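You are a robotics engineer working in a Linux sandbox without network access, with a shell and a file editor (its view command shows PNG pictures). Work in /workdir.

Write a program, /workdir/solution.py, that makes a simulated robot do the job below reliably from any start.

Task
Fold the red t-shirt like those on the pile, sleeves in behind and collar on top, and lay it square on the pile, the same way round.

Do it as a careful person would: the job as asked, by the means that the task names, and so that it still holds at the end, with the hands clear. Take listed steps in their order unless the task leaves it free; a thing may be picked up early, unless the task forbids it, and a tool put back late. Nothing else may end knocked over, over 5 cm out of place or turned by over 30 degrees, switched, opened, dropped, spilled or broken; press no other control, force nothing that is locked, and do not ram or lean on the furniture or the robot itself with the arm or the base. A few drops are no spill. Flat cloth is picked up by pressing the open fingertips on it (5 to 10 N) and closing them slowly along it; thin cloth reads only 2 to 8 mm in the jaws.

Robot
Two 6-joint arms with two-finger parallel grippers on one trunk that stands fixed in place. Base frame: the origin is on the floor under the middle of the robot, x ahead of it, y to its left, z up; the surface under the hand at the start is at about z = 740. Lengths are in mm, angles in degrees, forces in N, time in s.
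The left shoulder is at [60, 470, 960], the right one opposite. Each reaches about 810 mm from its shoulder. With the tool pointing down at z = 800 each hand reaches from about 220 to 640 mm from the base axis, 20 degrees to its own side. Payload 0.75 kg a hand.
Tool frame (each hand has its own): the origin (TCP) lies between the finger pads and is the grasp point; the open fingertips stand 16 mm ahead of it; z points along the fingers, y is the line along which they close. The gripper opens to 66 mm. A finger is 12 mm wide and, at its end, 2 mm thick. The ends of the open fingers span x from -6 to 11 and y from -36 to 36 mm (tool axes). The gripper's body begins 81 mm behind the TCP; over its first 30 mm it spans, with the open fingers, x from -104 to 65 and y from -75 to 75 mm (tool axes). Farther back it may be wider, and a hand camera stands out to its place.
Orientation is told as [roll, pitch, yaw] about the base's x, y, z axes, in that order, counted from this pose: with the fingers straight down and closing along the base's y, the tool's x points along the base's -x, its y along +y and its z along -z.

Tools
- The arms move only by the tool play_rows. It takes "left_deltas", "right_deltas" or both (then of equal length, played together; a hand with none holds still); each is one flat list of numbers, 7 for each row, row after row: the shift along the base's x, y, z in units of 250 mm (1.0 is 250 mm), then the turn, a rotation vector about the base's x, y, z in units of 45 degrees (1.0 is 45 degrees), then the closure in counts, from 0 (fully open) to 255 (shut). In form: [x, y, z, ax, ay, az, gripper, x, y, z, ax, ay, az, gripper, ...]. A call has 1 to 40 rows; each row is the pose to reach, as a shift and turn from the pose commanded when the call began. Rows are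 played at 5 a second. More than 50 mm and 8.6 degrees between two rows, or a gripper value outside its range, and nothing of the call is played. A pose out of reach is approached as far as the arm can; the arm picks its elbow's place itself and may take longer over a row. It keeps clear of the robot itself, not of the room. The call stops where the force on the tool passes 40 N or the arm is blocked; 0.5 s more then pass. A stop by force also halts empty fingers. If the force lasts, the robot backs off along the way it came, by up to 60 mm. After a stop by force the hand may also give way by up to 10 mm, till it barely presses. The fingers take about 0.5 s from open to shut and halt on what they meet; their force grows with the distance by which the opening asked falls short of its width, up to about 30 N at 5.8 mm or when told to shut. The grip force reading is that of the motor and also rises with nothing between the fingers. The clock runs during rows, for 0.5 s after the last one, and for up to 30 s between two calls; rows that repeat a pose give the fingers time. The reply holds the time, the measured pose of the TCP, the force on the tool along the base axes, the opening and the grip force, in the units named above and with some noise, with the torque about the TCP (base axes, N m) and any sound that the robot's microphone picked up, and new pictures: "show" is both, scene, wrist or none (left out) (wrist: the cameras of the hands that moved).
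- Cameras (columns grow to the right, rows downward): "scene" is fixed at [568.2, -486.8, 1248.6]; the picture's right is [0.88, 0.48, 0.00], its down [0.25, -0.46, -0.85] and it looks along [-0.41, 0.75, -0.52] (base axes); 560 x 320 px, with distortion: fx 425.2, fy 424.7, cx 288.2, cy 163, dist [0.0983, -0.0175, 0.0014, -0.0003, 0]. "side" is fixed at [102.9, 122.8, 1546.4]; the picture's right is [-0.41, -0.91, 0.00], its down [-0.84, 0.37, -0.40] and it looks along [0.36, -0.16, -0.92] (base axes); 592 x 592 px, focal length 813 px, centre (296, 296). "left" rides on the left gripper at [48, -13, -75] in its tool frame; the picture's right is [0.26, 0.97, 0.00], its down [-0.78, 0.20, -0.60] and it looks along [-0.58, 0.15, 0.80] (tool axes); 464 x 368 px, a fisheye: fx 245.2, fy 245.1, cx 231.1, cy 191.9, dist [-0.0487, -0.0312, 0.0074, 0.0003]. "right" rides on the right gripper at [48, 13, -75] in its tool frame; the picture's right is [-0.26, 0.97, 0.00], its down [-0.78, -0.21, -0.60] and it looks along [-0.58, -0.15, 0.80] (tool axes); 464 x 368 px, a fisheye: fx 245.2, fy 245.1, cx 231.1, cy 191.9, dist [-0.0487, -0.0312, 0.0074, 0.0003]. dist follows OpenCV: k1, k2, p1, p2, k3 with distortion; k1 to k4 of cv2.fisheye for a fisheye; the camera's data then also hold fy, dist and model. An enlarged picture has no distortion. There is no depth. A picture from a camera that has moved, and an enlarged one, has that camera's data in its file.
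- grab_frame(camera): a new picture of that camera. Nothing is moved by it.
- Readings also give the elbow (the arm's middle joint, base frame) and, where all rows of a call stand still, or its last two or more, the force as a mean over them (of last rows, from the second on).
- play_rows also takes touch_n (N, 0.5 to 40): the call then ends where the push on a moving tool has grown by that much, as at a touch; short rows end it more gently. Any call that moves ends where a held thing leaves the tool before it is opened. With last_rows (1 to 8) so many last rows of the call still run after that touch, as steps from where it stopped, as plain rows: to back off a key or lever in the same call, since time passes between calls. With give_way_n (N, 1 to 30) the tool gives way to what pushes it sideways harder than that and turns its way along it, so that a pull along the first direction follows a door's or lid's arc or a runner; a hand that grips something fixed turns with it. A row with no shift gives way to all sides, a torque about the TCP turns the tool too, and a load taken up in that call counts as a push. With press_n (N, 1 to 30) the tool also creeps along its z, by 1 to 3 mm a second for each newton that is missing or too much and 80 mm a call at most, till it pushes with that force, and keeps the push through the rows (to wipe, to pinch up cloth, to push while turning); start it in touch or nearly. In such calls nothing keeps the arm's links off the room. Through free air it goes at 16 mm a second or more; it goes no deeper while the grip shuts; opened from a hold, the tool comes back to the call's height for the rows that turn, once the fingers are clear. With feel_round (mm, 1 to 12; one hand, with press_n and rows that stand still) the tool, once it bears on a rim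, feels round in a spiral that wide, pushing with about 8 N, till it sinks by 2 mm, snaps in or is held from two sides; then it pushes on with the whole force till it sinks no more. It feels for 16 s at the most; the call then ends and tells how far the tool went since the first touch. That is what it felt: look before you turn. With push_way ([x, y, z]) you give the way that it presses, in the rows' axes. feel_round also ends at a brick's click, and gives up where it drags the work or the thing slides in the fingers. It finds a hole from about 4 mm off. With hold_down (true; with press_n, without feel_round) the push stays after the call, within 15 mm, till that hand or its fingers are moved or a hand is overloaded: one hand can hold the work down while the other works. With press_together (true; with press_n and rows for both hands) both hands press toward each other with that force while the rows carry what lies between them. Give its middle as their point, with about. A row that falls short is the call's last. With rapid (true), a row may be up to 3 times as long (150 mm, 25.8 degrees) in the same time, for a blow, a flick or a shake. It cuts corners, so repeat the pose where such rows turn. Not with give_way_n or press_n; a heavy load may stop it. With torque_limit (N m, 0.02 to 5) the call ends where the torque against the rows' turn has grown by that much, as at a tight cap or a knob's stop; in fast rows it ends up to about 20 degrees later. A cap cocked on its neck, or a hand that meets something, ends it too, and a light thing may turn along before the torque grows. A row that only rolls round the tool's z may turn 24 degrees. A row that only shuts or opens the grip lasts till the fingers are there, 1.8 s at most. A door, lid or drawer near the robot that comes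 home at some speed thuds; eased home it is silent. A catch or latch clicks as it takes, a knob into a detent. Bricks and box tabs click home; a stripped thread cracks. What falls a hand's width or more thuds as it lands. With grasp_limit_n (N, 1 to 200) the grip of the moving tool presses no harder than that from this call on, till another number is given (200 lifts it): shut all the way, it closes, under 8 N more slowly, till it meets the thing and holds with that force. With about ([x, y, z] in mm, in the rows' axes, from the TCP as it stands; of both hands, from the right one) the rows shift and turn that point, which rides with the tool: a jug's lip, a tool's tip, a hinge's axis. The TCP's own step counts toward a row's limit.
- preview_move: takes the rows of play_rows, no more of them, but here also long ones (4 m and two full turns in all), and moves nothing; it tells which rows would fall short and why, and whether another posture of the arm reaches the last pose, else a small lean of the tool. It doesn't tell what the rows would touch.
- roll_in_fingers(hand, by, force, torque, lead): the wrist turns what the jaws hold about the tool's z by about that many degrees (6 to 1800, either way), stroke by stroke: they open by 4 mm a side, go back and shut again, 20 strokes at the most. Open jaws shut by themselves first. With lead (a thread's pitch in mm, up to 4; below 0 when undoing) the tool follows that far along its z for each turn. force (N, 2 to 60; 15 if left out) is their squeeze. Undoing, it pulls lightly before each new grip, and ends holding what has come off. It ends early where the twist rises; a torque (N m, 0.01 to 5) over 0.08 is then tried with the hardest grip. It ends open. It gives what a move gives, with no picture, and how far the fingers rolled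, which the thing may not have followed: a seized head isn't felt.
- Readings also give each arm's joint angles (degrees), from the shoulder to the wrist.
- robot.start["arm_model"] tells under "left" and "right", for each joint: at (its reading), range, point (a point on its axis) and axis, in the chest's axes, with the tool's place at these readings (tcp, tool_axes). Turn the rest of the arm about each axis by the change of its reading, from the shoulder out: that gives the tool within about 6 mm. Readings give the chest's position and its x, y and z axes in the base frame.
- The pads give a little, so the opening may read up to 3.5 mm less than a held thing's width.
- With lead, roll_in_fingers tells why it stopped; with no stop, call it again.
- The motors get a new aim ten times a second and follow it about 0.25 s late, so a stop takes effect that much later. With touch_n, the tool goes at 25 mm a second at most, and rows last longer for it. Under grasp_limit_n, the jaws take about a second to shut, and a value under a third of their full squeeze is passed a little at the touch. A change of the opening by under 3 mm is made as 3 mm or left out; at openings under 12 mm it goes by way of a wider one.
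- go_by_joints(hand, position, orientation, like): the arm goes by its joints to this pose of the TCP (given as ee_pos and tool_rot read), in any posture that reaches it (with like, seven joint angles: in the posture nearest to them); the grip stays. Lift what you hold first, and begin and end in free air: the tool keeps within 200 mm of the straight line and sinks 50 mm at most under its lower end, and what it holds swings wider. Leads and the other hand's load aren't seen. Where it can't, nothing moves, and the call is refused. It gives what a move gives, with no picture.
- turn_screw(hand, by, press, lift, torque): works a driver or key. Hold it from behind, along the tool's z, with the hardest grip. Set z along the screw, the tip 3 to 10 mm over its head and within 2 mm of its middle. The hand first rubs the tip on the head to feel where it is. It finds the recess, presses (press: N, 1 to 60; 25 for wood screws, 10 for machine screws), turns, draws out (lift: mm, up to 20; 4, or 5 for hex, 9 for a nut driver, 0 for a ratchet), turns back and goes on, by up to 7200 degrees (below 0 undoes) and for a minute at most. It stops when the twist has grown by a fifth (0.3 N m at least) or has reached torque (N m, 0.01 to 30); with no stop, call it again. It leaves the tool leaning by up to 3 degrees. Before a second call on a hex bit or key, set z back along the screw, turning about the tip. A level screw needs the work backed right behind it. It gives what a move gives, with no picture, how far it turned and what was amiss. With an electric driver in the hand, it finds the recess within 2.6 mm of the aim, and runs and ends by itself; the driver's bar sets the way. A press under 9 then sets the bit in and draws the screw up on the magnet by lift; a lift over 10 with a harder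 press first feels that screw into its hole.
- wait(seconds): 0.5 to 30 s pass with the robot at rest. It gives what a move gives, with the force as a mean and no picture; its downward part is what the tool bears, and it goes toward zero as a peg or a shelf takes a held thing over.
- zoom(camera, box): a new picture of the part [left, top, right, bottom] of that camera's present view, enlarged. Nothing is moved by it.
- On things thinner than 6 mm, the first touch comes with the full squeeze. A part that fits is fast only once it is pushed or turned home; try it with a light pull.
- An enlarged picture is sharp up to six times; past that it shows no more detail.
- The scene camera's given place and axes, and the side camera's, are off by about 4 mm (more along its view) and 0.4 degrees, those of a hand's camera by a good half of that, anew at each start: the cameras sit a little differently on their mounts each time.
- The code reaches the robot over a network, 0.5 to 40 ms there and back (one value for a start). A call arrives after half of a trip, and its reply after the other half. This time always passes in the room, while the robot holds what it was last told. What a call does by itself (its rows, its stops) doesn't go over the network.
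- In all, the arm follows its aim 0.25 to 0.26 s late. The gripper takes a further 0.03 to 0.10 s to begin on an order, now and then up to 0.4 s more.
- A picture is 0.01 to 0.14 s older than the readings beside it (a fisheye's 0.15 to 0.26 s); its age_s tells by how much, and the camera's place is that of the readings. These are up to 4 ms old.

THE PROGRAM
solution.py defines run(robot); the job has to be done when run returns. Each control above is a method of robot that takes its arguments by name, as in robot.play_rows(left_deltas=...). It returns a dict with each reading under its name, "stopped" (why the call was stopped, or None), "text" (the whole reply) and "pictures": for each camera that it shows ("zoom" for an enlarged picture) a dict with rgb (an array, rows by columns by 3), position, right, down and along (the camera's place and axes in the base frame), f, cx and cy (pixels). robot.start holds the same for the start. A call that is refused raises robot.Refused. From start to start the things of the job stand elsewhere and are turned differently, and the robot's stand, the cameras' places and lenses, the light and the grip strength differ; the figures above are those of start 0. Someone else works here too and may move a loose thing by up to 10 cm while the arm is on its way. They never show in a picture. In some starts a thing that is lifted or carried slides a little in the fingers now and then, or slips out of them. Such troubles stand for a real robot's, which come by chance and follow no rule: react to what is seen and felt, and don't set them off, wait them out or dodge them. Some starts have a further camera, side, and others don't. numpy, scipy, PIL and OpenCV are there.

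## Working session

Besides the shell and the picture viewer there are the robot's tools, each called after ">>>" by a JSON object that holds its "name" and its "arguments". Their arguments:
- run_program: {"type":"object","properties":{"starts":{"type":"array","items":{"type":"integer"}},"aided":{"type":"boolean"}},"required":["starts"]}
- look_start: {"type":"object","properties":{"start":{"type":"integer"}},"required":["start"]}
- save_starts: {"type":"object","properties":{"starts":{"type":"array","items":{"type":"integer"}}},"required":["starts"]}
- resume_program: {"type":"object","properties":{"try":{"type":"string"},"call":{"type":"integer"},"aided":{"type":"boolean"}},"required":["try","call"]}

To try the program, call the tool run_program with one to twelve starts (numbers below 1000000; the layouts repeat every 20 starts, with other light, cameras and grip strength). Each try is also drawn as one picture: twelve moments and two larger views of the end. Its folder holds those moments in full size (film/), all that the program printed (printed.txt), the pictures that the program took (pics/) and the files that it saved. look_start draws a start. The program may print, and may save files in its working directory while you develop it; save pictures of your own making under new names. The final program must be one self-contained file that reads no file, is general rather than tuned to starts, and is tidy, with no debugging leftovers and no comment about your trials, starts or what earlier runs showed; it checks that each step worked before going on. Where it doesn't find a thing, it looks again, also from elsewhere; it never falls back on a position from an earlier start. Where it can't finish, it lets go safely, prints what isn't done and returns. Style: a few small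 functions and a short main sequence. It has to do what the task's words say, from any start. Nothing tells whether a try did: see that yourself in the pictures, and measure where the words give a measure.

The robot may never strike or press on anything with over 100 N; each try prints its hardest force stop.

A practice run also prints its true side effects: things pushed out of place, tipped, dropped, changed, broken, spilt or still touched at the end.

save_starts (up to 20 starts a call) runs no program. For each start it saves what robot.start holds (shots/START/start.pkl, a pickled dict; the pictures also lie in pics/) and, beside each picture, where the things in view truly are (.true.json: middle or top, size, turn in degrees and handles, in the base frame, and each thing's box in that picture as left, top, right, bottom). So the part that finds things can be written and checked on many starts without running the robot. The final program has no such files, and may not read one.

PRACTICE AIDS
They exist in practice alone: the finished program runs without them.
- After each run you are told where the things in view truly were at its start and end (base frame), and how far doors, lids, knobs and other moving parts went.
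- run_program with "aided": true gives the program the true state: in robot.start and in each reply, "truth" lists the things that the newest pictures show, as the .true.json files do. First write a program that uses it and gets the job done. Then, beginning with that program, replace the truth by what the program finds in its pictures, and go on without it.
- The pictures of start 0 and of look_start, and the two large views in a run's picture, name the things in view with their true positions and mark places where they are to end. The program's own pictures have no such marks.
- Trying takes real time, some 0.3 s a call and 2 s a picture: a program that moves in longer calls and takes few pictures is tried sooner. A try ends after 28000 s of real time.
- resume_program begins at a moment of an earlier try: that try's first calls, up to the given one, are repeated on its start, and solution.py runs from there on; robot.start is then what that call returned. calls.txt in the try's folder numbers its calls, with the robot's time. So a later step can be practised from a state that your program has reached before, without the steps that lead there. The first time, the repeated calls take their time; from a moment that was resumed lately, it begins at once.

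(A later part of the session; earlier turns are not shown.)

```bash
cd /workdir; ls; ls dev; ls runs; cat dev/a_base.py
```

```text
dev
pics
runs
shots
solution.py
start0
a_base.py
act1.py
act2.py
at.py
b_act.py
c_dev.py
cam.py
e1.py
e10.py
e11.py
e2.py
e3.py
e4.py
e5.py
e6.py
e7.py
e8.py
e9.py
lefts.py
lib0.py
lib1.py
m1.png
m2.png
m3.png
mix.py
mk.py
mock.py
montage.py
old_a11.py
old_a13.py
old_b10.py
old_b11.py
old_b13.py
old_b9.py
piles.py
pt.py
see.py
sf.py
st1.py
st2.py
st3.py
st4.py
st5.py
stages.py
sv.py
t1.py
t2.py
t3.py
t4.py
t5.py
tc.py
te.py
tl.py
tops.py
vis1.py
002_start19
004_start119
004_start19
004_start59
005_start1
005_start11
005_start119
005_start13
005_start139
005_start14
005_start17
005_start19
005_start24
005_start29
005_start39
005_start59
006_start1
006_start11
006_start119
006_start13
006_start139
006_start14
006_start17
006_start19
006_start24
006_start29
006_start39
006_start59
007_start1
007_start11
007_start119
007_start13
007_start139
007_start14
007_start17
007_start19
007_start24
007_start29
007_start39
007_start59
008_start1
008_start11
008_start119
008_start13
008_start139
008_start14
008_start17
008_start19
008_start24
008_start29
008_start39
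008_start59
009_start1
009_start11
009_start119
009_start13
009_start139
009_start14
009_start17
009_start19
009_start24
009_start29
009_start39
009_start59
010_start1
010_start11
010_start119
010_start13
010_start139
010_start14
010_start17
010_start19
010_start24
010_start29
010_start39
010_start59
011_start1
011_start11
011_start119
011_start13
011_start139
011_start14
011_start17
011_start19
011_start24
011_start29
011_start39
011_start59
012_start1
012_start11
012_start119
012_start13
012_start139
012_start14
012_start17
012_start19
012_start24
012_start29
012_start39
012_start59
013_start10
013_start12
013_start15
013_start18
013_start2
013_start3
013_start31
013_start4
013_start7
013_start79
013_start8
013_start9
014_start10
014_start12
014_start14
014_start15
014_start17
014_start2
014_start3
014_start31
014_start4
014_start7
014_start79
014_start8
import re
from dataclasses import dataclass

import cv2
import numpy as np
from scipy.interpolate import CubicHermiteSpline
from scipy.optimize import least_squares
from scipy.spatial.transform import Rotation as Rot

HANDS = ('left', 'right')
SIDE = {'left': 1, 'right': -1}
OTHER = {'left': 'right', 'right': 'left'}
TABLE, PILE_TOP = 741.0, 800.0
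PLATFORM_X, PLATFORM_Z = 180.0, 832.0      # front edge of the robot's own stand
FINGERS_DOWN = Rot.from_matrix(np.diag([-1.0, 1.0, -1.0]))
KEEP = np.nan
EMPTY = 0.6                                # fingers that read less hold nothing
UP = np.array([0.0, 0.0, 1.0])
TIP, WRIST, FOREARM = 16.0, 216.0, 292.0   # TCP to fingertips, fingertips to wrist, wrist to elbow

# Half the outline of a T-shirt, hem to neck: (along from the hem, across from the middle).
HALF_SHIRT = np.array([(0, 166), (265, 166), (247, 205), (343, 260), (407, 143),
                       (444, 50), (436, 29), (433, 0)], float)
# The same for a folded one, from its middle, and its length and width.
HALF_FOLDED = np.array([(-114.5, 84), (92, 94.5), (114.5, 48), (106, 28), (103, 0)])
FOLDED = np.array([229.0, 189.0])


class Trouble(Exception):
    """A step did not work."""


# ---------------------------------------------------------------- geometry

def vec(*values):
    return np.array(values, float)


def unit(v):
    return v / (np.linalg.norm(v) + 1e-9)


def at(xy, height=0.0):
    return vec(xy[0], xy[1], TABLE + height)


def turned(v, angle):
    c, s = np.cos(np.radians(angle)), np.sin(np.radians(angle))
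    return np.asarray(v, float) @ np.array([[c, s], [-s, c]])


def place(pose, points):
    """Points of a thing's own frame in the base frame; pose is (x, y, degrees)."""
    return turned(points, pose[2]) + pose[:2]


def heading(v):
    return np.degrees(np.arctan2(v[1], v[0]))


def joined(right, left):
    """A counter-clockwise outline from its two halves."""
    return np.r_[right * (1, -1), left[-2::-1]]


def wrapped(angle):
    return (angle + 180) % 360 - 180


# ---------------------------------------------------------------- arms

def shoulder(hand):
    return vec(60, 470 * SIDE[hand], 960)


def swing(hand, tip):
    """How the arm is swung about its upright axis to be at this place."""
    return Rot.from_euler('z', heading(tip - shoulder(hand)), degrees=True)


def fingers(rot):
    return (rot * FINGERS_DOWN).apply([0, 0, 1])


def leaning(lean):
    """The turn that tips the wrist along `lean`, by as many degrees as that is long."""
    return Rot.from_rotvec(np.radians(lean) @ np.array([[0, 1, 0], [-1, 0, 0]]))


def to(tip=(KEEP,) * 3, yaw=KEEP, lean=(KEEP,) * 2, gap=KEEP, rows=1):
    """A waypoint of a hand's fingertips, reached in `rows` rows or more."""
    return np.r_[tip, yaw, lean, gap, rows]


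class Arms:
    """Both arms, driven by waypoints."""

    def __init__(self, robot):
        self.robot = robot
        self.reading = robot.start
        self.fixed_cameras = [c for c in robot.start['pictures'] if c not in HANDS]
        self.skew = {h: Rot.identity() for h in HANDS}     # true turn of a tool against its reading
        self.sent = {h: (self.tip(h), self.rot(h)) for h in HANDS}
        self.aim = {h: np.r_[self.tip(h), self.rot(h).as_euler('zyx', degrees=True)[0], 0, 0, self.gap(h)]
                    for h in HANDS}

    def rot(self, hand):
        return Rot.from_euler('xyz', self.reading[hand + '_tool_rot'], degrees=True)

    def tip(self, hand):
        return vec(*self.reading[hand + '_ee_pos']) + TIP * fingers(self.rot(hand))

    def gap(self, hand):
        return self.reading[hand + '_finger_gap']

    def push(self, hand):
        return self.reading[hand + '_wrist_force'][2]

    def lag(self, hand):
        return self.tip(hand) - self.aim[hand][:3]

    def skew_at(self, hand, tip):
        return swing(hand, tip) * self.skew[hand] * swing(hand, tip).inv()

    def reaching(self, hand, tip, lean, way):
        """`lean`, with as much added along `way` as the arm needs to get the fingertips to tip."""
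        leans = lean + np.arange(0, 45, 0.25)[:, None] * way
        x, y, up = (tip - shoulder(hand) - WRIST * fingers(self.skew_at(hand, tip).inv() * leaning(leans))).T
        out = np.maximum(np.hypot(x, y), 400)
        beyond = np.maximum(np.hypot(out, up) - 582, np.hypot(out - 299, np.minimum(up - 60, 0)) - FOREARM)
        return leans[np.argmin(np.maximum(beyond, 0))]

    def posture(self, hand, aim):
        """Fingertips and turn of the tool for an aim, leaning clear of the stand and into reach."""
        tip, yaw, lean = aim[:3], aim[3], aim[4:6].copy()
        crowding = PLATFORM_X + 86 - tip[0] - max(tip[2] - TABLE - 25, 0)
        lean[0] = max(lean[0], 0.42 * crowding)
        lean = self.reaching(hand, tip, lean, unit((shoulder(hand) - tip)[:2]))
        return tip, self.skew_at(hand, tip).inv() * leaning(lean) * Rot.from_euler('z', yaw, degrees=True)

    def rows(self, paths):
        """For each hand, the aims of rows that are short enough and lead through its waypoints."""
        aims = {h: [self.aim[h]] for h in paths}
        for waypoints in zip(*paths.values()):
            goals = {h: np.where(np.isnan(w[:7]), aims[h][-1], w[:7]) for h, w in zip(paths, waypoints)}
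            count = int(np.ceil(max(w[7] for w in waypoints)))
            while True:
                steps = {h: np.linspace(aims[h][-1], goals[h], count + 1) for h in paths}
                poses = [[self.sent[h] if len(aims[h]) == 1 else self.posture(h, steps[h][0])]
                         + [self.posture(h, aim) for aim in steps[h][1:]] for h in paths]
                longest = max(max(np.linalg.norm(b[0] - a[0]) / 45, np.degrees((b[1] * a[1].inv()).magnitude()) / 8.3)
                              for row in poses for a, b in zip(row, row[1:]))
                if longest < 1 or count > 60:
                    break
                count = max(count + 1, int(count * longest))
            for h in paths:
                aims[h] += list(steps[h][1:])
        return {h: aims[h][1:] for h in paths}

    def deltas(self, hand, aims):
        tip0, rot0 = self.sent[hand]
        flat = []
        for aim in aims:
            tip, rot = self.posture(hand, aim)
            flat += ((tip - tip0 - TIP * (fingers(rot) - fingers(rot0))) / 250).tolist()
            flat += (np.degrees((rot * rot0.inv()).as_rotvec()) / 45).tolist()
            flat.append(int(round(255 * (1 - np.clip(aim[6], 0, 66) / 66))))
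        return flat

    def move(self, paths, holding=()):
        """Plays the hands' waypoints together; those in `holding` must keep their cloth."""
        for _ in range(8):
            rows = self.rows(paths)
            done = self.play({h: rows[h][:40] for h in rows})
            if any(self.gap(h) < EMPTY for h in holding):
                raise Trouble('the cloth slipped from the fingers')
            paths = {h: [np.r_[aim, 1] for aim in rows[h][done:]] for h in rows}
            if not any(paths.values()):
                return
        raise Trouble('an arm could not follow its way')

    def play(self, aims):
        """One call. Gives the number of rows that are done with."""
        self.reading = self.robot.play_rows(**{h + '_deltas': self.deltas(h, aims[h]) for h in aims})
        stop, text = self.reading['stopped'], self.reading['text']
        cut = re.search(r'(?:stopped in|as far as the arm can:) row (\d+)', text)
        for h in aims:
            self.aim[h] = aims[h][:int(cut[1]) if cut else None][-1]
            self.sent[h] = (self.tip(h), self.rot(h)) if stop or cut else self.posture(h, self.aim[h])
        if stop and 'left the tool' not in text:
            raise Trouble(f'an arm was stopped ({stop})')
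        return int(cut[1]) - bool(stop) if cut else len(aims[h])

    def picture(self, camera):
        pic = dict(self.robot.grab_frame(camera=camera)['pictures'][camera])
        if camera in HANDS:
            pic.update(hand=camera, tip=self.tip(camera))
            pic = moved_camera(pic, np.r_[0, 0, 0, self.skew_at(camera, pic['tip']).as_rotvec()])
        pic['map'] = cloth_map(pic['rgb'])
        return pic


# ---------------------------------------------------------------- seeing

def cloth_map(rgb):
    """Per pixel: +1 on red cloth, -1 on the bare top, 0 on what is dark, such as the robot."""
    rgb = cv2.GaussianBlur(rgb.astype(np.float32), (0, 0), 0.7) + 4
    red = np.log(rgb) @ np.float32([1, -1.5, 0.5])
    lit = rgb[..., 0] > 0.42 * np.percentile(rgb[..., 0], 85)
    low, high = np.percentile(red[lit], [3, 97])
    for _ in range(6):
        split = low + np.clip((high - low) / 2, 0.13, 0.24)
        above = red[lit] > split
        low, high = np.median(red[lit][~above]), np.median(red[lit][above]) if above.any() else high
    return (np.clip((red - split) / (0.6 * (split - low)), -1, 1) * lit).astype(np.float32)


def moved_camera(pic, change):
    """The picture with its camera shifted by change[:3] and turned by change[3:]."""
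    turn = Rot.from_rotvec(change[3:]).as_matrix()
    pivot = np.asarray(pic.get('tip', pic['position']), float)
    return {**pic, 'position': pivot + turn @ (pic['position'] - pivot) + change[:3],
            **{axis: turn @ pic[axis] for axis in ('right', 'down', 'along')}}


def camera_axes(pic):
    return np.array([pic['right'], pic['down'], pic['along']], float)


def pixels(pic, points):
    x, y, z = np.moveaxis((points - pic['position']) @ camera_axes(pic).T, -1, 0)
    off_axis = np.hypot(x, y) + 1e-9
    angle = np.arctan2(off_axis, z)
    if pic.get('model') == 'fisheye':
        scale = angle * np.polyval([*pic['dist'][3::-1], 1], angle ** 2) / off_axis
        x, y, seen = x * scale, y * scale, angle < 1.05
    else:
        k1, k2, p1, p2, k3 = pic.get('dist', np.zeros(5))
        x, y, seen = x / np.maximum(z, 1), y / np.maximum(z, 1), angle < 0.85
        r2 = x * x + y * y
        scale = np.polyval([k3, k2, k1, 1], r2)
        x, y = (x * scale + 2 * p1 * x * y + p2 * (r2 + 2 * x * x),
                y * scale + 2 * p2 * x * y + p1 * (r2 + 2 * y * y))
    cx, _, cz = pic['position']
    over_stand = points[..., 0] + (cx - points[..., 0]) * (PLATFORM_Z - points[..., 2]) / (cz - points[..., 2])
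    seen &= (over_stand > PLATFORM_X + 4) | (cx > PLATFORM_X)
    u, v = pic['f'] * x + pic['cx'] - 0.5, pic.get('fy', pic['f']) * y + pic['cy'] - 0.5
    return np.where(seen, u, -9).astype(np.float32), v.astype(np.float32)


def cloth_at(pic, xy, z):
    """The cloth map at a 2-D array of places at height z; 0 where the camera doesn't see."""
    points = np.dstack([xy, np.broadcast_to(z, xy.shape[:2])])
    return cv2.remap(pic['map'], *pixels(pic, points), cv2.INTER_LINEAR)


def rim(polygon, counts=None, spacing=12.0):
    """Points along a counter-clockwise polygon, their outward normals and their number per side."""
    sides = np.roll(polygon, -1, 0) - polygon
    lengths = np.linalg.norm(sides, axis=1)
    if counts is None:
        counts = np.maximum(np.round(lengths / spacing).astype(int) - 1, 0)
    side = np.repeat(np.arange(len(polygon)), counts)
    share = np.concatenate([np.arange(1, n + 1) / (n + 1) for n in counts])
    normals = sides[:, ::-1] * (1, -1) / lengths[:, None]
    return polygon[side] + sides[side] * share[:, None], normals[side], counts


def edge_offsets(pic, points, normals, z, span):
    """How far out along each normal the nearest edge of cloth lies; nan where none is seen."""
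    steps = np.arange(-span - 8, span + 8.5)
    value = cloth_at(pic, points[:, None] + normals[:, None] * steps[:, None], z)
    mean = cv2.blur(value, (7, 1))
    here, beyond = value[:, 8:-8], value[:, 9:-7]
    edge = (mean[:, 3:-13] > 0.6) & (mean[:, 13:-3] < -0.6) & (here >= 0) & (beyond < 0)
    nearest = np.argmin(np.where(edge, abs(steps[8:-8]), np.inf), axis=1)
    offsets = steps[8:-8] + here / np.maximum(here - beyond, 1e-6)
    return np.where(edge.any(1), offsets[np.arange(len(points)), nearest], np.nan)


def fit(outline, guess, spread, pics, z, spans=(40, 16, 8)):
    """Fits outline(parameters) to the edges in the pictures, with each camera free to sit a
    little off. Gives the parameters, the pictures set right and the share of the rim seen."""
    n, counts = len(guess), rim(outline(guess))[2]
    prior = np.r_[guess, np.zeros(6 * len(pics))]
    scale = np.concatenate([spread] + [[4, 4, 4, .04, .04, .04] if 'hand' in pic else [3, 3, 3, .006, .006, .006]
                                       for pic in pics])

    def unpack(free):
        values = prior + free * scale
        return values[:n], [moved_camera(pic, c) for pic, c in zip(pics, values[n:].reshape(-1, 6))]

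    def misses(free, sightings, noise):
        values, views = unpack(free)
        points, normals, _ = rim(outline(values), counts)
        out = [free]
        for view, (seen, rays) in zip(views, sightings):
            rays, eye = rays @ camera_axes(view), view['position']
            hits = eye[:2] + rays[:, :2] * (z - eye[2]) / rays[:, 2:]
            miss = np.sum((hits - points[seen]) * normals[seen], axis=1) / noise
            out.append(0.5 * miss / (1 + miss ** 2) ** 0.25)
        return np.concatenate(out)

    free = np.zeros(len(prior))
    for span in spans:
        values, views = unpack(free)
        points, normals, _ = rim(outline(values), counts)
        sightings = []
        for view in views:
            offsets = edge_offsets(view, points, normals, z, span)
            seen = np.isfinite(offsets)
            hits = np.c_[(points + normals * offsets[:, None])[seen], np.full(seen.sum(), z)]
            sightings.append((seen, (hits - view['position']) @ camera_axes(view).T))
        free = least_squares(misses, free, args=(sightings, span / 8), max_nfev=15).x
    return (*unpack(free), np.any([seen for seen, _ in sightings], axis=0).mean())


def rough_pose(shape, pics, z, box, angles):
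    """The pose in box (x0, x1, y0, y1) at which the polygon `shape` best covers red cloth."""
    cell, half = 6.0, 55
    xs, ys = (np.arange(lo - half * cell, hi + half * cell, cell) for lo, hi in (box[:2], box[2:]))
    grid = np.dstack(np.meshgrid(xs, ys))
    top = np.clip(sum(cloth_at(pic, grid, z) for pic in pics), -1, 1)
    middle = (shape.min(0) + shape.max(0)) / 2
    best = (-np.inf, None)
    for angle in angles:
        inside = np.zeros((2 * half + 1,) * 2, np.float32)
        cv2.fillPoly(inside, [np.int32(np.round(turned(shape - middle, angle) / cell + half))], 1)
        scores = cv2.matchTemplate(top, 2 * inside - cv2.dilate(inside, np.ones((11, 11))), cv2.TM_CCORR)
        _, score, _, (i, j) = cv2.minMaxLoc(scores)
        if score > best[0]:
            best = (score, vec(*(grid[j + half, i + half] - turned(middle, angle)), angle))
    return best[1]


def near_shift(pic, polygon, point, z):
    """How far the outline lies, around this point of it, from where it is thought to be."""
    points, normals, _ = rim(polygon, spacing=4)
    near = np.linalg.norm(points - point, axis=1) < 70
    points, normals, change = points[near], normals[near], np.zeros(3)
    arm = points - point
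    effect = np.c_[normals, (arm[:, 0] * normals[:, 1] - arm[:, 1] * normals[:, 0]) / 100]
    for span in (25, 10):
        expected = effect @ change
        offsets = expected + edge_offsets(pic, points + normals * expected[:, None], normals, z, span)
        seen = np.isfinite(offsets)
        if seen.sum() < 5:
            return None
        weight = 1 / (1 + (np.linalg.norm(arm, axis=1) / 25) ** 2)[seen]
        change = least_squares(lambda c: np.r_[(effect[seen] @ c - offsets[seen]) * weight, c / 15],
                               change, loss='soft_l1').x
    return change[:2]
```

```bash
cd /workdir; cat dev/b_act.py
```

```text
# ---------------------------------------------------------------- the things

def folded_corner(across):
    """Where a side's crease meets the shoulder, which the fold draws down a little."""
    return vec(np.interp(across, HALF_SHIRT[5:2:-1, 1], HALF_SHIRT[5:2:-1, 0]) - 9, across)


class Shirt:
    """The shirt's pose and, for each folded side, its half width at the hem and at the shoulder."""

    def __init__(self):
        self.pose = vec(200, 0, 0)
        self.sides = {}

    @property
    def z(self):
        return TABLE + 1 + 1.5 * len(self.sides)

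    def shape(self, sides=None):
        halves = {h: HALF_SHIRT for h in HANDS}
        for h, (near, far) in (sides or self.sides).items():
            halves[h] = np.array([(0, near), folded_corner(far), *HALF_SHIRT[5:]])
        return joined(halves['right'], halves['left'])

    def outline(self):
        return place(self.pose, self.shape())

    def locate(self, pics):
        def sides(values):
            return dict(zip(self.sides, values[3:].reshape(-1, 2)))

        pose = rough_pose(self.shape(), pics, self.z, (280, 620, -220, 220), self.pose[2] + np.arange(-40, 41, 5))
        values, views, seen = fit(lambda v: place(v, self.shape(sides(v))),
                                  np.concatenate([pose, *self.sides.values()]),
                                  np.r_[25, 25, 5, [20, 20] * len(self.sides)], pics, self.z)
        self.pose, self.sides = values[:3], sides(values)
        return views, seen


class Packet:
    """A folded shirt: the pose of its middle, heading for the collar, its size and its height."""

    def __init__(self, pose, z, leeway):
        self.pose, self.size, self.z, self.leeway = pose, vec(*FOLDED, 0), z, leeway

    @staticmethod
    def shape(size):
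        half = HALF_FOLDED * size[:2] / FOLDED
        half[0, 1] += size[2]
        return joined(half, half)

    def outline(self):
        return place(self.pose, self.shape(self.size))

    def locate(self, pics):
        (x, y, angle), (far, turn) = self.pose, self.leeway
        pose = rough_pose(self.shape(self.size), pics, self.z, (x - far, x + far, y - far, y + far),
                          angle + np.arange(-turn, turn + 1, 5))
        values, views, seen = fit(lambda v: place(v, self.shape(v[3:])), np.r_[pose, self.size],
                                  vec(25, 25, 5, 15, 15, 8), pics, self.z, (24, 12, 8))
        self.pose, self.size = values[:3], values[3:]
        return views, seen


def survey(arms, thing):
    """Finds the thing on the table. The open shirt also shows how each tool is truly turned."""
    pics = []
    for x, y, z, lean in ((300, 200, 1010, 0), (400, 250, 1030, 10)):
        arms.move({h: [to((x, y * SIDE[h], z), 0, (lean, 0), 66), to(rows=2)] for h in HANDS})
        pics = [arms.picture(c) for c in (*HANDS, *arms.fixed_cameras)] + pics[:2]
        views, seen = thing.locate(pics)
        if seen > 0.55:
            break
    else:
        raise Trouble('the shirt is not seen as it should lie')
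    if isinstance(thing, Shirt):
        for pic, view in zip(pics[:2], views):
            frame = swing(pic['hand'], pic['tip'])
            change = Rot.from_matrix(camera_axes(view).T @ camera_axes(pic))
            arms.skew[pic['hand']] = frame.inv() * change * frame * arms.skew[pic['hand']]


def look_down(arms, xy, height=260, yaw=0, lean=22):
    arms.move({'right': [to(at(xy + vec(3 * lean, 0), height), yaw, (lean, 0), 66), to(rows=2)]})
    return arms.picture('right')


def find_pile(arms):
    """Looks for the pile beside the shirt, then measures it from close by."""
    for spot in (vec(400, -430), vec(330, -580), vec(480, -330)):
        pile = Packet(vec(*spot, 0), PILE_TOP - 11, (170, 45))
        pics = [look_down(arms, spot)]
        if pile.locate(pics)[1] > 0.4 and pile.pose[1] < -230:
            pics += [look_down(arms, place(pile.pose, near), height, pile.pose[2], 0)
                     for near, height in (((-60, -60), 110), ((0, 0), 180))]
            pile.leeway = (40, 10)
            if pile.locate(pics)[1] > 0.7:
                return pile
    raise Trouble('the pile is not found')


# ---------------------------------------------------------------- handling cloth

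@dataclass
class Grip:
    """How a hand pinches a rim. Places and angles are the cloth's own."""
    edge: np.ndarray
    inward: np.ndarray
    yaw: float
    gap: float = 38          # opening of the fingers
    bite: float = 24         # how far inside the rim the inner finger lands
    tilt: float = 4          # lean that sets the outer finger lower
    stay: float = 0          # 0: the fingers close on their middle, 1: on the inner one
    thickness: float = 1     # what a good hold reads at least

    def held(self):
        return self.edge + self.inward * self.bite


@dataclass
class Flight:
    """How a hand lays what it holds over a crease."""
    arc: float               # height, as a share of the distance to the crease
    landing: float           # height at which it lets go
    beyond: float = 0
    roundness: float = 1.5
    twist: float = 1
    lean: tuple = (0, 0)
    wide: float = 0
    keep: float = 1
    sweep: float = 25


def slide(arms, thing, pose, spots, taut=2, depth=3):
    """Presses shut fingertips on the spots (hand: place on the thing, yaw) and slides it to pose."""
    middle = np.mean([spot for spot, _ in spots.values()], axis=0)
    start, end = place(thing.pose, middle), place(pose, middle)
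    end = end + 9 * unit(end - start)
    turn = pose[2] - thing.pose[2]

    def waypoint(h, t, height, rows=1):
        spot, yaw = spots[h]
        spot = spot - middle + unit(spot - middle) * taut * min(1, 6 * t)
        return to(at(start + (end - start) * t + turned(spot, thing.pose[2] + turn * t), height), yaw + turn * t, (0, 0), 0, rows)

    steps = np.linspace(0, 1, int(max(np.linalg.norm(end - start) / 16, abs(turn) / 5, 2)) + 1)
    arms.move({h: [waypoint(h, 0, 110), waypoint(h, 0, 20, 3), waypoint(h, 0, -depth, 2), to()]
               + [waypoint(h, t, -depth) for t in steps[1:]] + [to(), waypoint(h, 1, 110, 3)] for h in spots})
    thing.pose = pose
    survey(arms, thing)


def bear_down(arms, hands, force=6):
    """Lowers those of the hands that don't yet press with this force."""
    for _ in range(2):
        light = [h for h in hands if arms.push(h) < force]
        if light:
            arms.move({h: [to(arms.aim[h][:3] - UP * min(force + 3 - arms.push(h), 8), rows=2)] for h in light})


def pinch_once(arms, thing, grips, hover):
    """Looks closely at each rim, presses on it and closes. Gives how far it lay from where thought."""
    edge, inward, half, mid, lean, shifts = {}, {}, {}, {}, {}, {}
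    for h, g in grips.items():
        edge[h], inward[h] = place(thing.pose, g.edge), turned(g.inward, thing.pose[2])
        half[h] = turned((g.gap / 2, 0), g.tilt)
        mid[h] = at(edge[h] + inward[h] * (g.bite - half[h][0]), half[h][1])
        along = turned(inward[h], 90)
        along *= np.sign(along @ (shoulder(h) - mid[h])[:2])
        lean[h] = arms.reaching(h, mid[h] - np.r_[along * 6, 12], -inward[h] * g.tilt, along)
    arms.move({h: [to(mid[h] + UP * hover, g.yaw + thing.pose[2], lean[h], g.gap), to(mid[h] + UP * (thing.z - TABLE + 35), rows=2), to(rows=2)]
               for h, g in grips.items()})
    for h in grips:
        shifts[h] = near_shift(arms.picture(h), thing.outline(), edge[h], thing.z)
        if shifts[h] is None:
            raise Trouble('the rim is not where it was seen')
        mid[h] += np.r_[shifts[h], 0]
    for heights in ((32, 16), (-7,)):
        arms.move({h: [to(mid[h] - arms.lag(h) * (1, 1, 0) + UP * z, rows=2) for z in heights] for h in grips})
    bear_down(arms, grips)
    shut = {h: vec(*(inward[h] * half[h][0] * g.stay), -0.8 * half[h][1]) for h, g in grips.items()}
    arms.move({h: [to(arms.aim[h][:3] + shut[h], gap=0, rows=5), to()] for h in grips})
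    arms.move({h: [to(at(mid[h] + shut[h], 10), rows=2)] for h in grips})
    return shifts


def pinch(arms, thing, grips):
    """Pinches till each hand holds its rim, with a deeper bite after a miss."""
    shifts, todo = {}, grips
    for hover, tilt in ((110, 3), (60, -6), (60, 0)):
        shifts.update(pinch_once(arms, thing, todo, hover))
        todo = {h: g for h, g in todo.items() if arms.gap(h) < (g.thickness if tilt else 1)}
        if not todo:
            return shifts
        for h, g in todo.items():
            if arms.gap(h) > EMPTY:
                let_go(arms, {h: -25 * turned(g.inward, thing.pose[2])}, 40)
            g.gap, g.bite, g.tilt = min(g.gap + 6, 66), g.bite + 4, g.tilt + tilt
    raise Trouble('the cloth could not be pinched')


def let_go(arms, sweeps, rise=100):
    """Opens, sweeps the pinched rim flat and rises."""
    tips = {h: arms.aim[h][:3] + np.r_[sweep, 8] for h, sweep in sweeps.items()}
    arms.move({h: [to(gap=min(arms.gap(h) + 20, 66)), to(tip, rows=3), to(tip + UP * rise, lean=(0, 0), rows=3)] for h, tip in tips.items()})


def mirrored(vector, way):
    return vector - 2 * way * (vector @ way)


def fold(arms, shirt, grips, flights, crease, pose, steps=14, carry=14):
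    """Pinches two places of the rim, draws the shirt to pose and lays them over the crease (a point and the way across)."""
    shifts = pinch(arms, shirt, grips)
    way = turned(crease[1], pose[2])
    pull, over, sweeps = {}, {}, {}
    for h, g in grips.items():
        f, inward = flights[h], turned(g.inward, pose[2])
        radius = (crease[0] - g.held()) @ crease[1]
        a = place(pose, g.held() + (0, f.wide * SIDE[h]))
        a, b = a + shifts[h], a + way * (2 * radius + f.beyond) + shifts[h] * f.keep
        yaw, twist = g.yaw + pose[2], 2 * f.twist * wrapped(heading(way) - heading(inward))
        pull[h] = [to(at(a, carry), yaw, (0, 0), rows=max(np.linalg.norm(at(a) - arms.aim[h][:3]) / 20, 2))]
        over[h] = [to(at(a + (b - a) * t, radius * f.arc * (1 - abs(2 * t - 1) ** f.roundness) + carry + (f.landing - carry) * t),
                      yaw + twist * t, vec(*f.lean) * t) for t in np.linspace(0, 1, steps + 1)[1:]]
        sweeps[h] = -f.sweep * mirrored(inward, way)
    shirt.pose = pose
    arms.move(pull, holding=grips)
    arms.move(over, holding=grips)
    let_go(arms, sweeps)


def fold_side(arms, shirt, hand):
    """Folds that hand's side of the shirt, with its sleeve, onto the back."""
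    s, other = SIDE[hand], OTHER[hand]
    spots = {other: (vec(320, -10), 0), hand: (vec(70, -8), 0)} if shirt.sides else {other: (vec(325, 170), 0), hand: (vec(70, 75), 0)}
    slide(arms, shirt, vec(229, -P['gy'] * s, 0) if shirt.sides else vec(228, 100, 0), spots)
    cuff = HALF_SHIRT[2:4] * (1, s)
    along = unit(cuff[1] - cuff[0])
    grips = {hand: Grip(cuff[0] + P['s'] * (cuff[1] - cuff[0]), turned(along, -90 * s), heading(along)),
             other: Grip(vec(26, s * HALF_SHIRT[0, 1]), vec(0, -s), 0)}
    flights = {hand: Flight(P['arc1'], P['land1'] + 5 * len(shirt.sides), beyond=P['b1']),
               other: Flight(P['arc2'], P['land2'], beyond=P['b2'], lean=(0, -s * P['follow']), sweep=P['sweep2'])}
    fold(arms, shirt, grips, flights, (vec(0, s * P['w']), vec(0, -s)), vec(203, 0, 0))
    shirt.sides[hand] = vec(P['w'], P['w'])
    survey(arms, shirt)


def fold_collar(arms, shirt):
    """Lays the shoulders onto the hem, along the strip's own middle line."""
    (hem_offset, top_offset) = (shirt.sides['left'] - shirt.sides['right']) / 2
    axis = unit(vec(420, top_offset - hem_offset))
    pose = vec(*place(shirt.pose, axis * (P['kx'] - shirt.pose[0])), shirt.pose[2])
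    grips, flights = {}, {}
    for h, s in SIDE.items():
        slant = s * P['ka'] - shirt.pose[2]
        grips[h] = Grip(folded_corner(shirt.sides[h][1]) * (1, s), turned((-1, 0), slant), 90 * s + slant,
                        gap=P['kgap'], bite=P['kbite'], tilt=P['ktilt'], stay=P['kstay'])
        flights[h] = Flight(P['karc'], P['kland'], beyond=P['kb'], roundness=P['kpow'], twist=P['ktwist'], lean=(P['kfollow'], s * P['kout']),
                            wide=P['kwide'], keep=P['kkeep'], sweep=P['ksweep'])
    fold(arms, shirt, grips, flights, (vec(0, hem_offset) + 216 * axis, -axis), pose, 22, 18)
    packet = Packet(vec(*place(pose, (108, hem_offset)), pose[2] + 180), TABLE + 12, (70, 25))
    survey(arms, packet)
    return packet


def turn_round(arms, packet, pose):
    """Turns the packet to pose, pressing on opposite corners."""
    halfway = (packet.pose[2] + pose[2]) / 2
    corners = np.array([(-1, -1), (1, -1), (1, 1), (-1, 1)]) * (packet.size[:2] / 2 - (35, 30)) - (6, 0)
    corner = min(corners, key=lambda c: abs(wrapped(heading(c) + halfway - 85)))
    yaw = wrapped(heading(corner) + packet.pose[2] - 90)
    slide(arms, packet, pose, {'left': (corner, yaw), 'right': (-corner - (12, 0), yaw)}, taut=3, depth=0)


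def trail(start, end, held):
    """Waypoints that tow a packet by its point `held` from pose start up onto the pile at pose end."""
    ahead, top, run = unit(held), P['H'], P['fall']
    back = np.interp(top, (120, 260), (158, 250))
    wheel = held - ahead * back
    a, b = place(start, wheel), place(end, wheel + ahead * (P['cb'] - run))
    bend = P['bend'] * np.linalg.norm(b - a) / np.cos(np.radians(end[2] - start[2]) / 4) ** 2
    curve = CubicHermiteSpline((0, 1), (a, b), (turned(ahead, start[2]) * bend, turned(ahead, end[2]) * bend))
    t = np.linspace(0, 1, P['count'])
    turns = np.degrees(np.unwrap(np.radians([heading(v) for v in curve(t, 1)])))
    heights = np.interp(t, (0, P['rise']), (10, top))
    levers = back * np.sqrt(1 - (np.minimum(heights, 260) / 265) ** 2)
    angles = start[2] + turns - turns[0]
    tips = [at(p + turned(ahead, angle) * lever, z) for p, angle, lever, z in zip(curve(t), angles, levers, heights)]
    goal = place(end, held + ahead * P['cb'])
    tips += list(np.linspace(tips[-1], vec(*goal, PILE_TOP + P['cland']), 10)[1:])
    return tips, np.r_[angles, [end[2]] * 9]


def tow(arms, packet, pile):
    """Takes the packet by a corner of its crease and draws it up onto the pile."""
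    grip = Grip(packet.shape(packet.size)[0], unit(vec(1, 1)), -45, gap=P['cgap'], bite=P['cbite'], tilt=P['ctilt'], stay=P['cstay'], thickness=4)
    pinch(arms, packet, {'right': grip})
    tips, angles = trail(packet.pose, pile.pose, grip.held())
    points = [to(tip, grip.yaw + angle, (0, 0)) for tip, angle in zip(tips, angles)][1:]
    n = P['count']
    arms.move({'left': [to((330, 120, 1020), -90, (0, 15), 66)]})
    cuts = [0, int(n * .45), int(n * .75), n - 1, n + 3, len(points)]
    for k, (i, j) in enumerate(zip(cuts, cuts[1:])):
        paths = {'right': points[i:j]}
        if k == 1:
            paths['left'] = [to((330, 120 - 140 * u, 1020), -90, (0, 15 + 15 * u)) for u in np.linspace(0, 1, j - i)]
        arms.move(paths, holding=['right'])
        snap(arms, 'left')
        truth(arms, 'both')
    let_go(arms, {'right': -32 * turned(grip.inward, pile.pose[2])})
    look_down(arms, pile.pose[:2])
    snap(arms, 'left')
    truth(arms, 'both')
```

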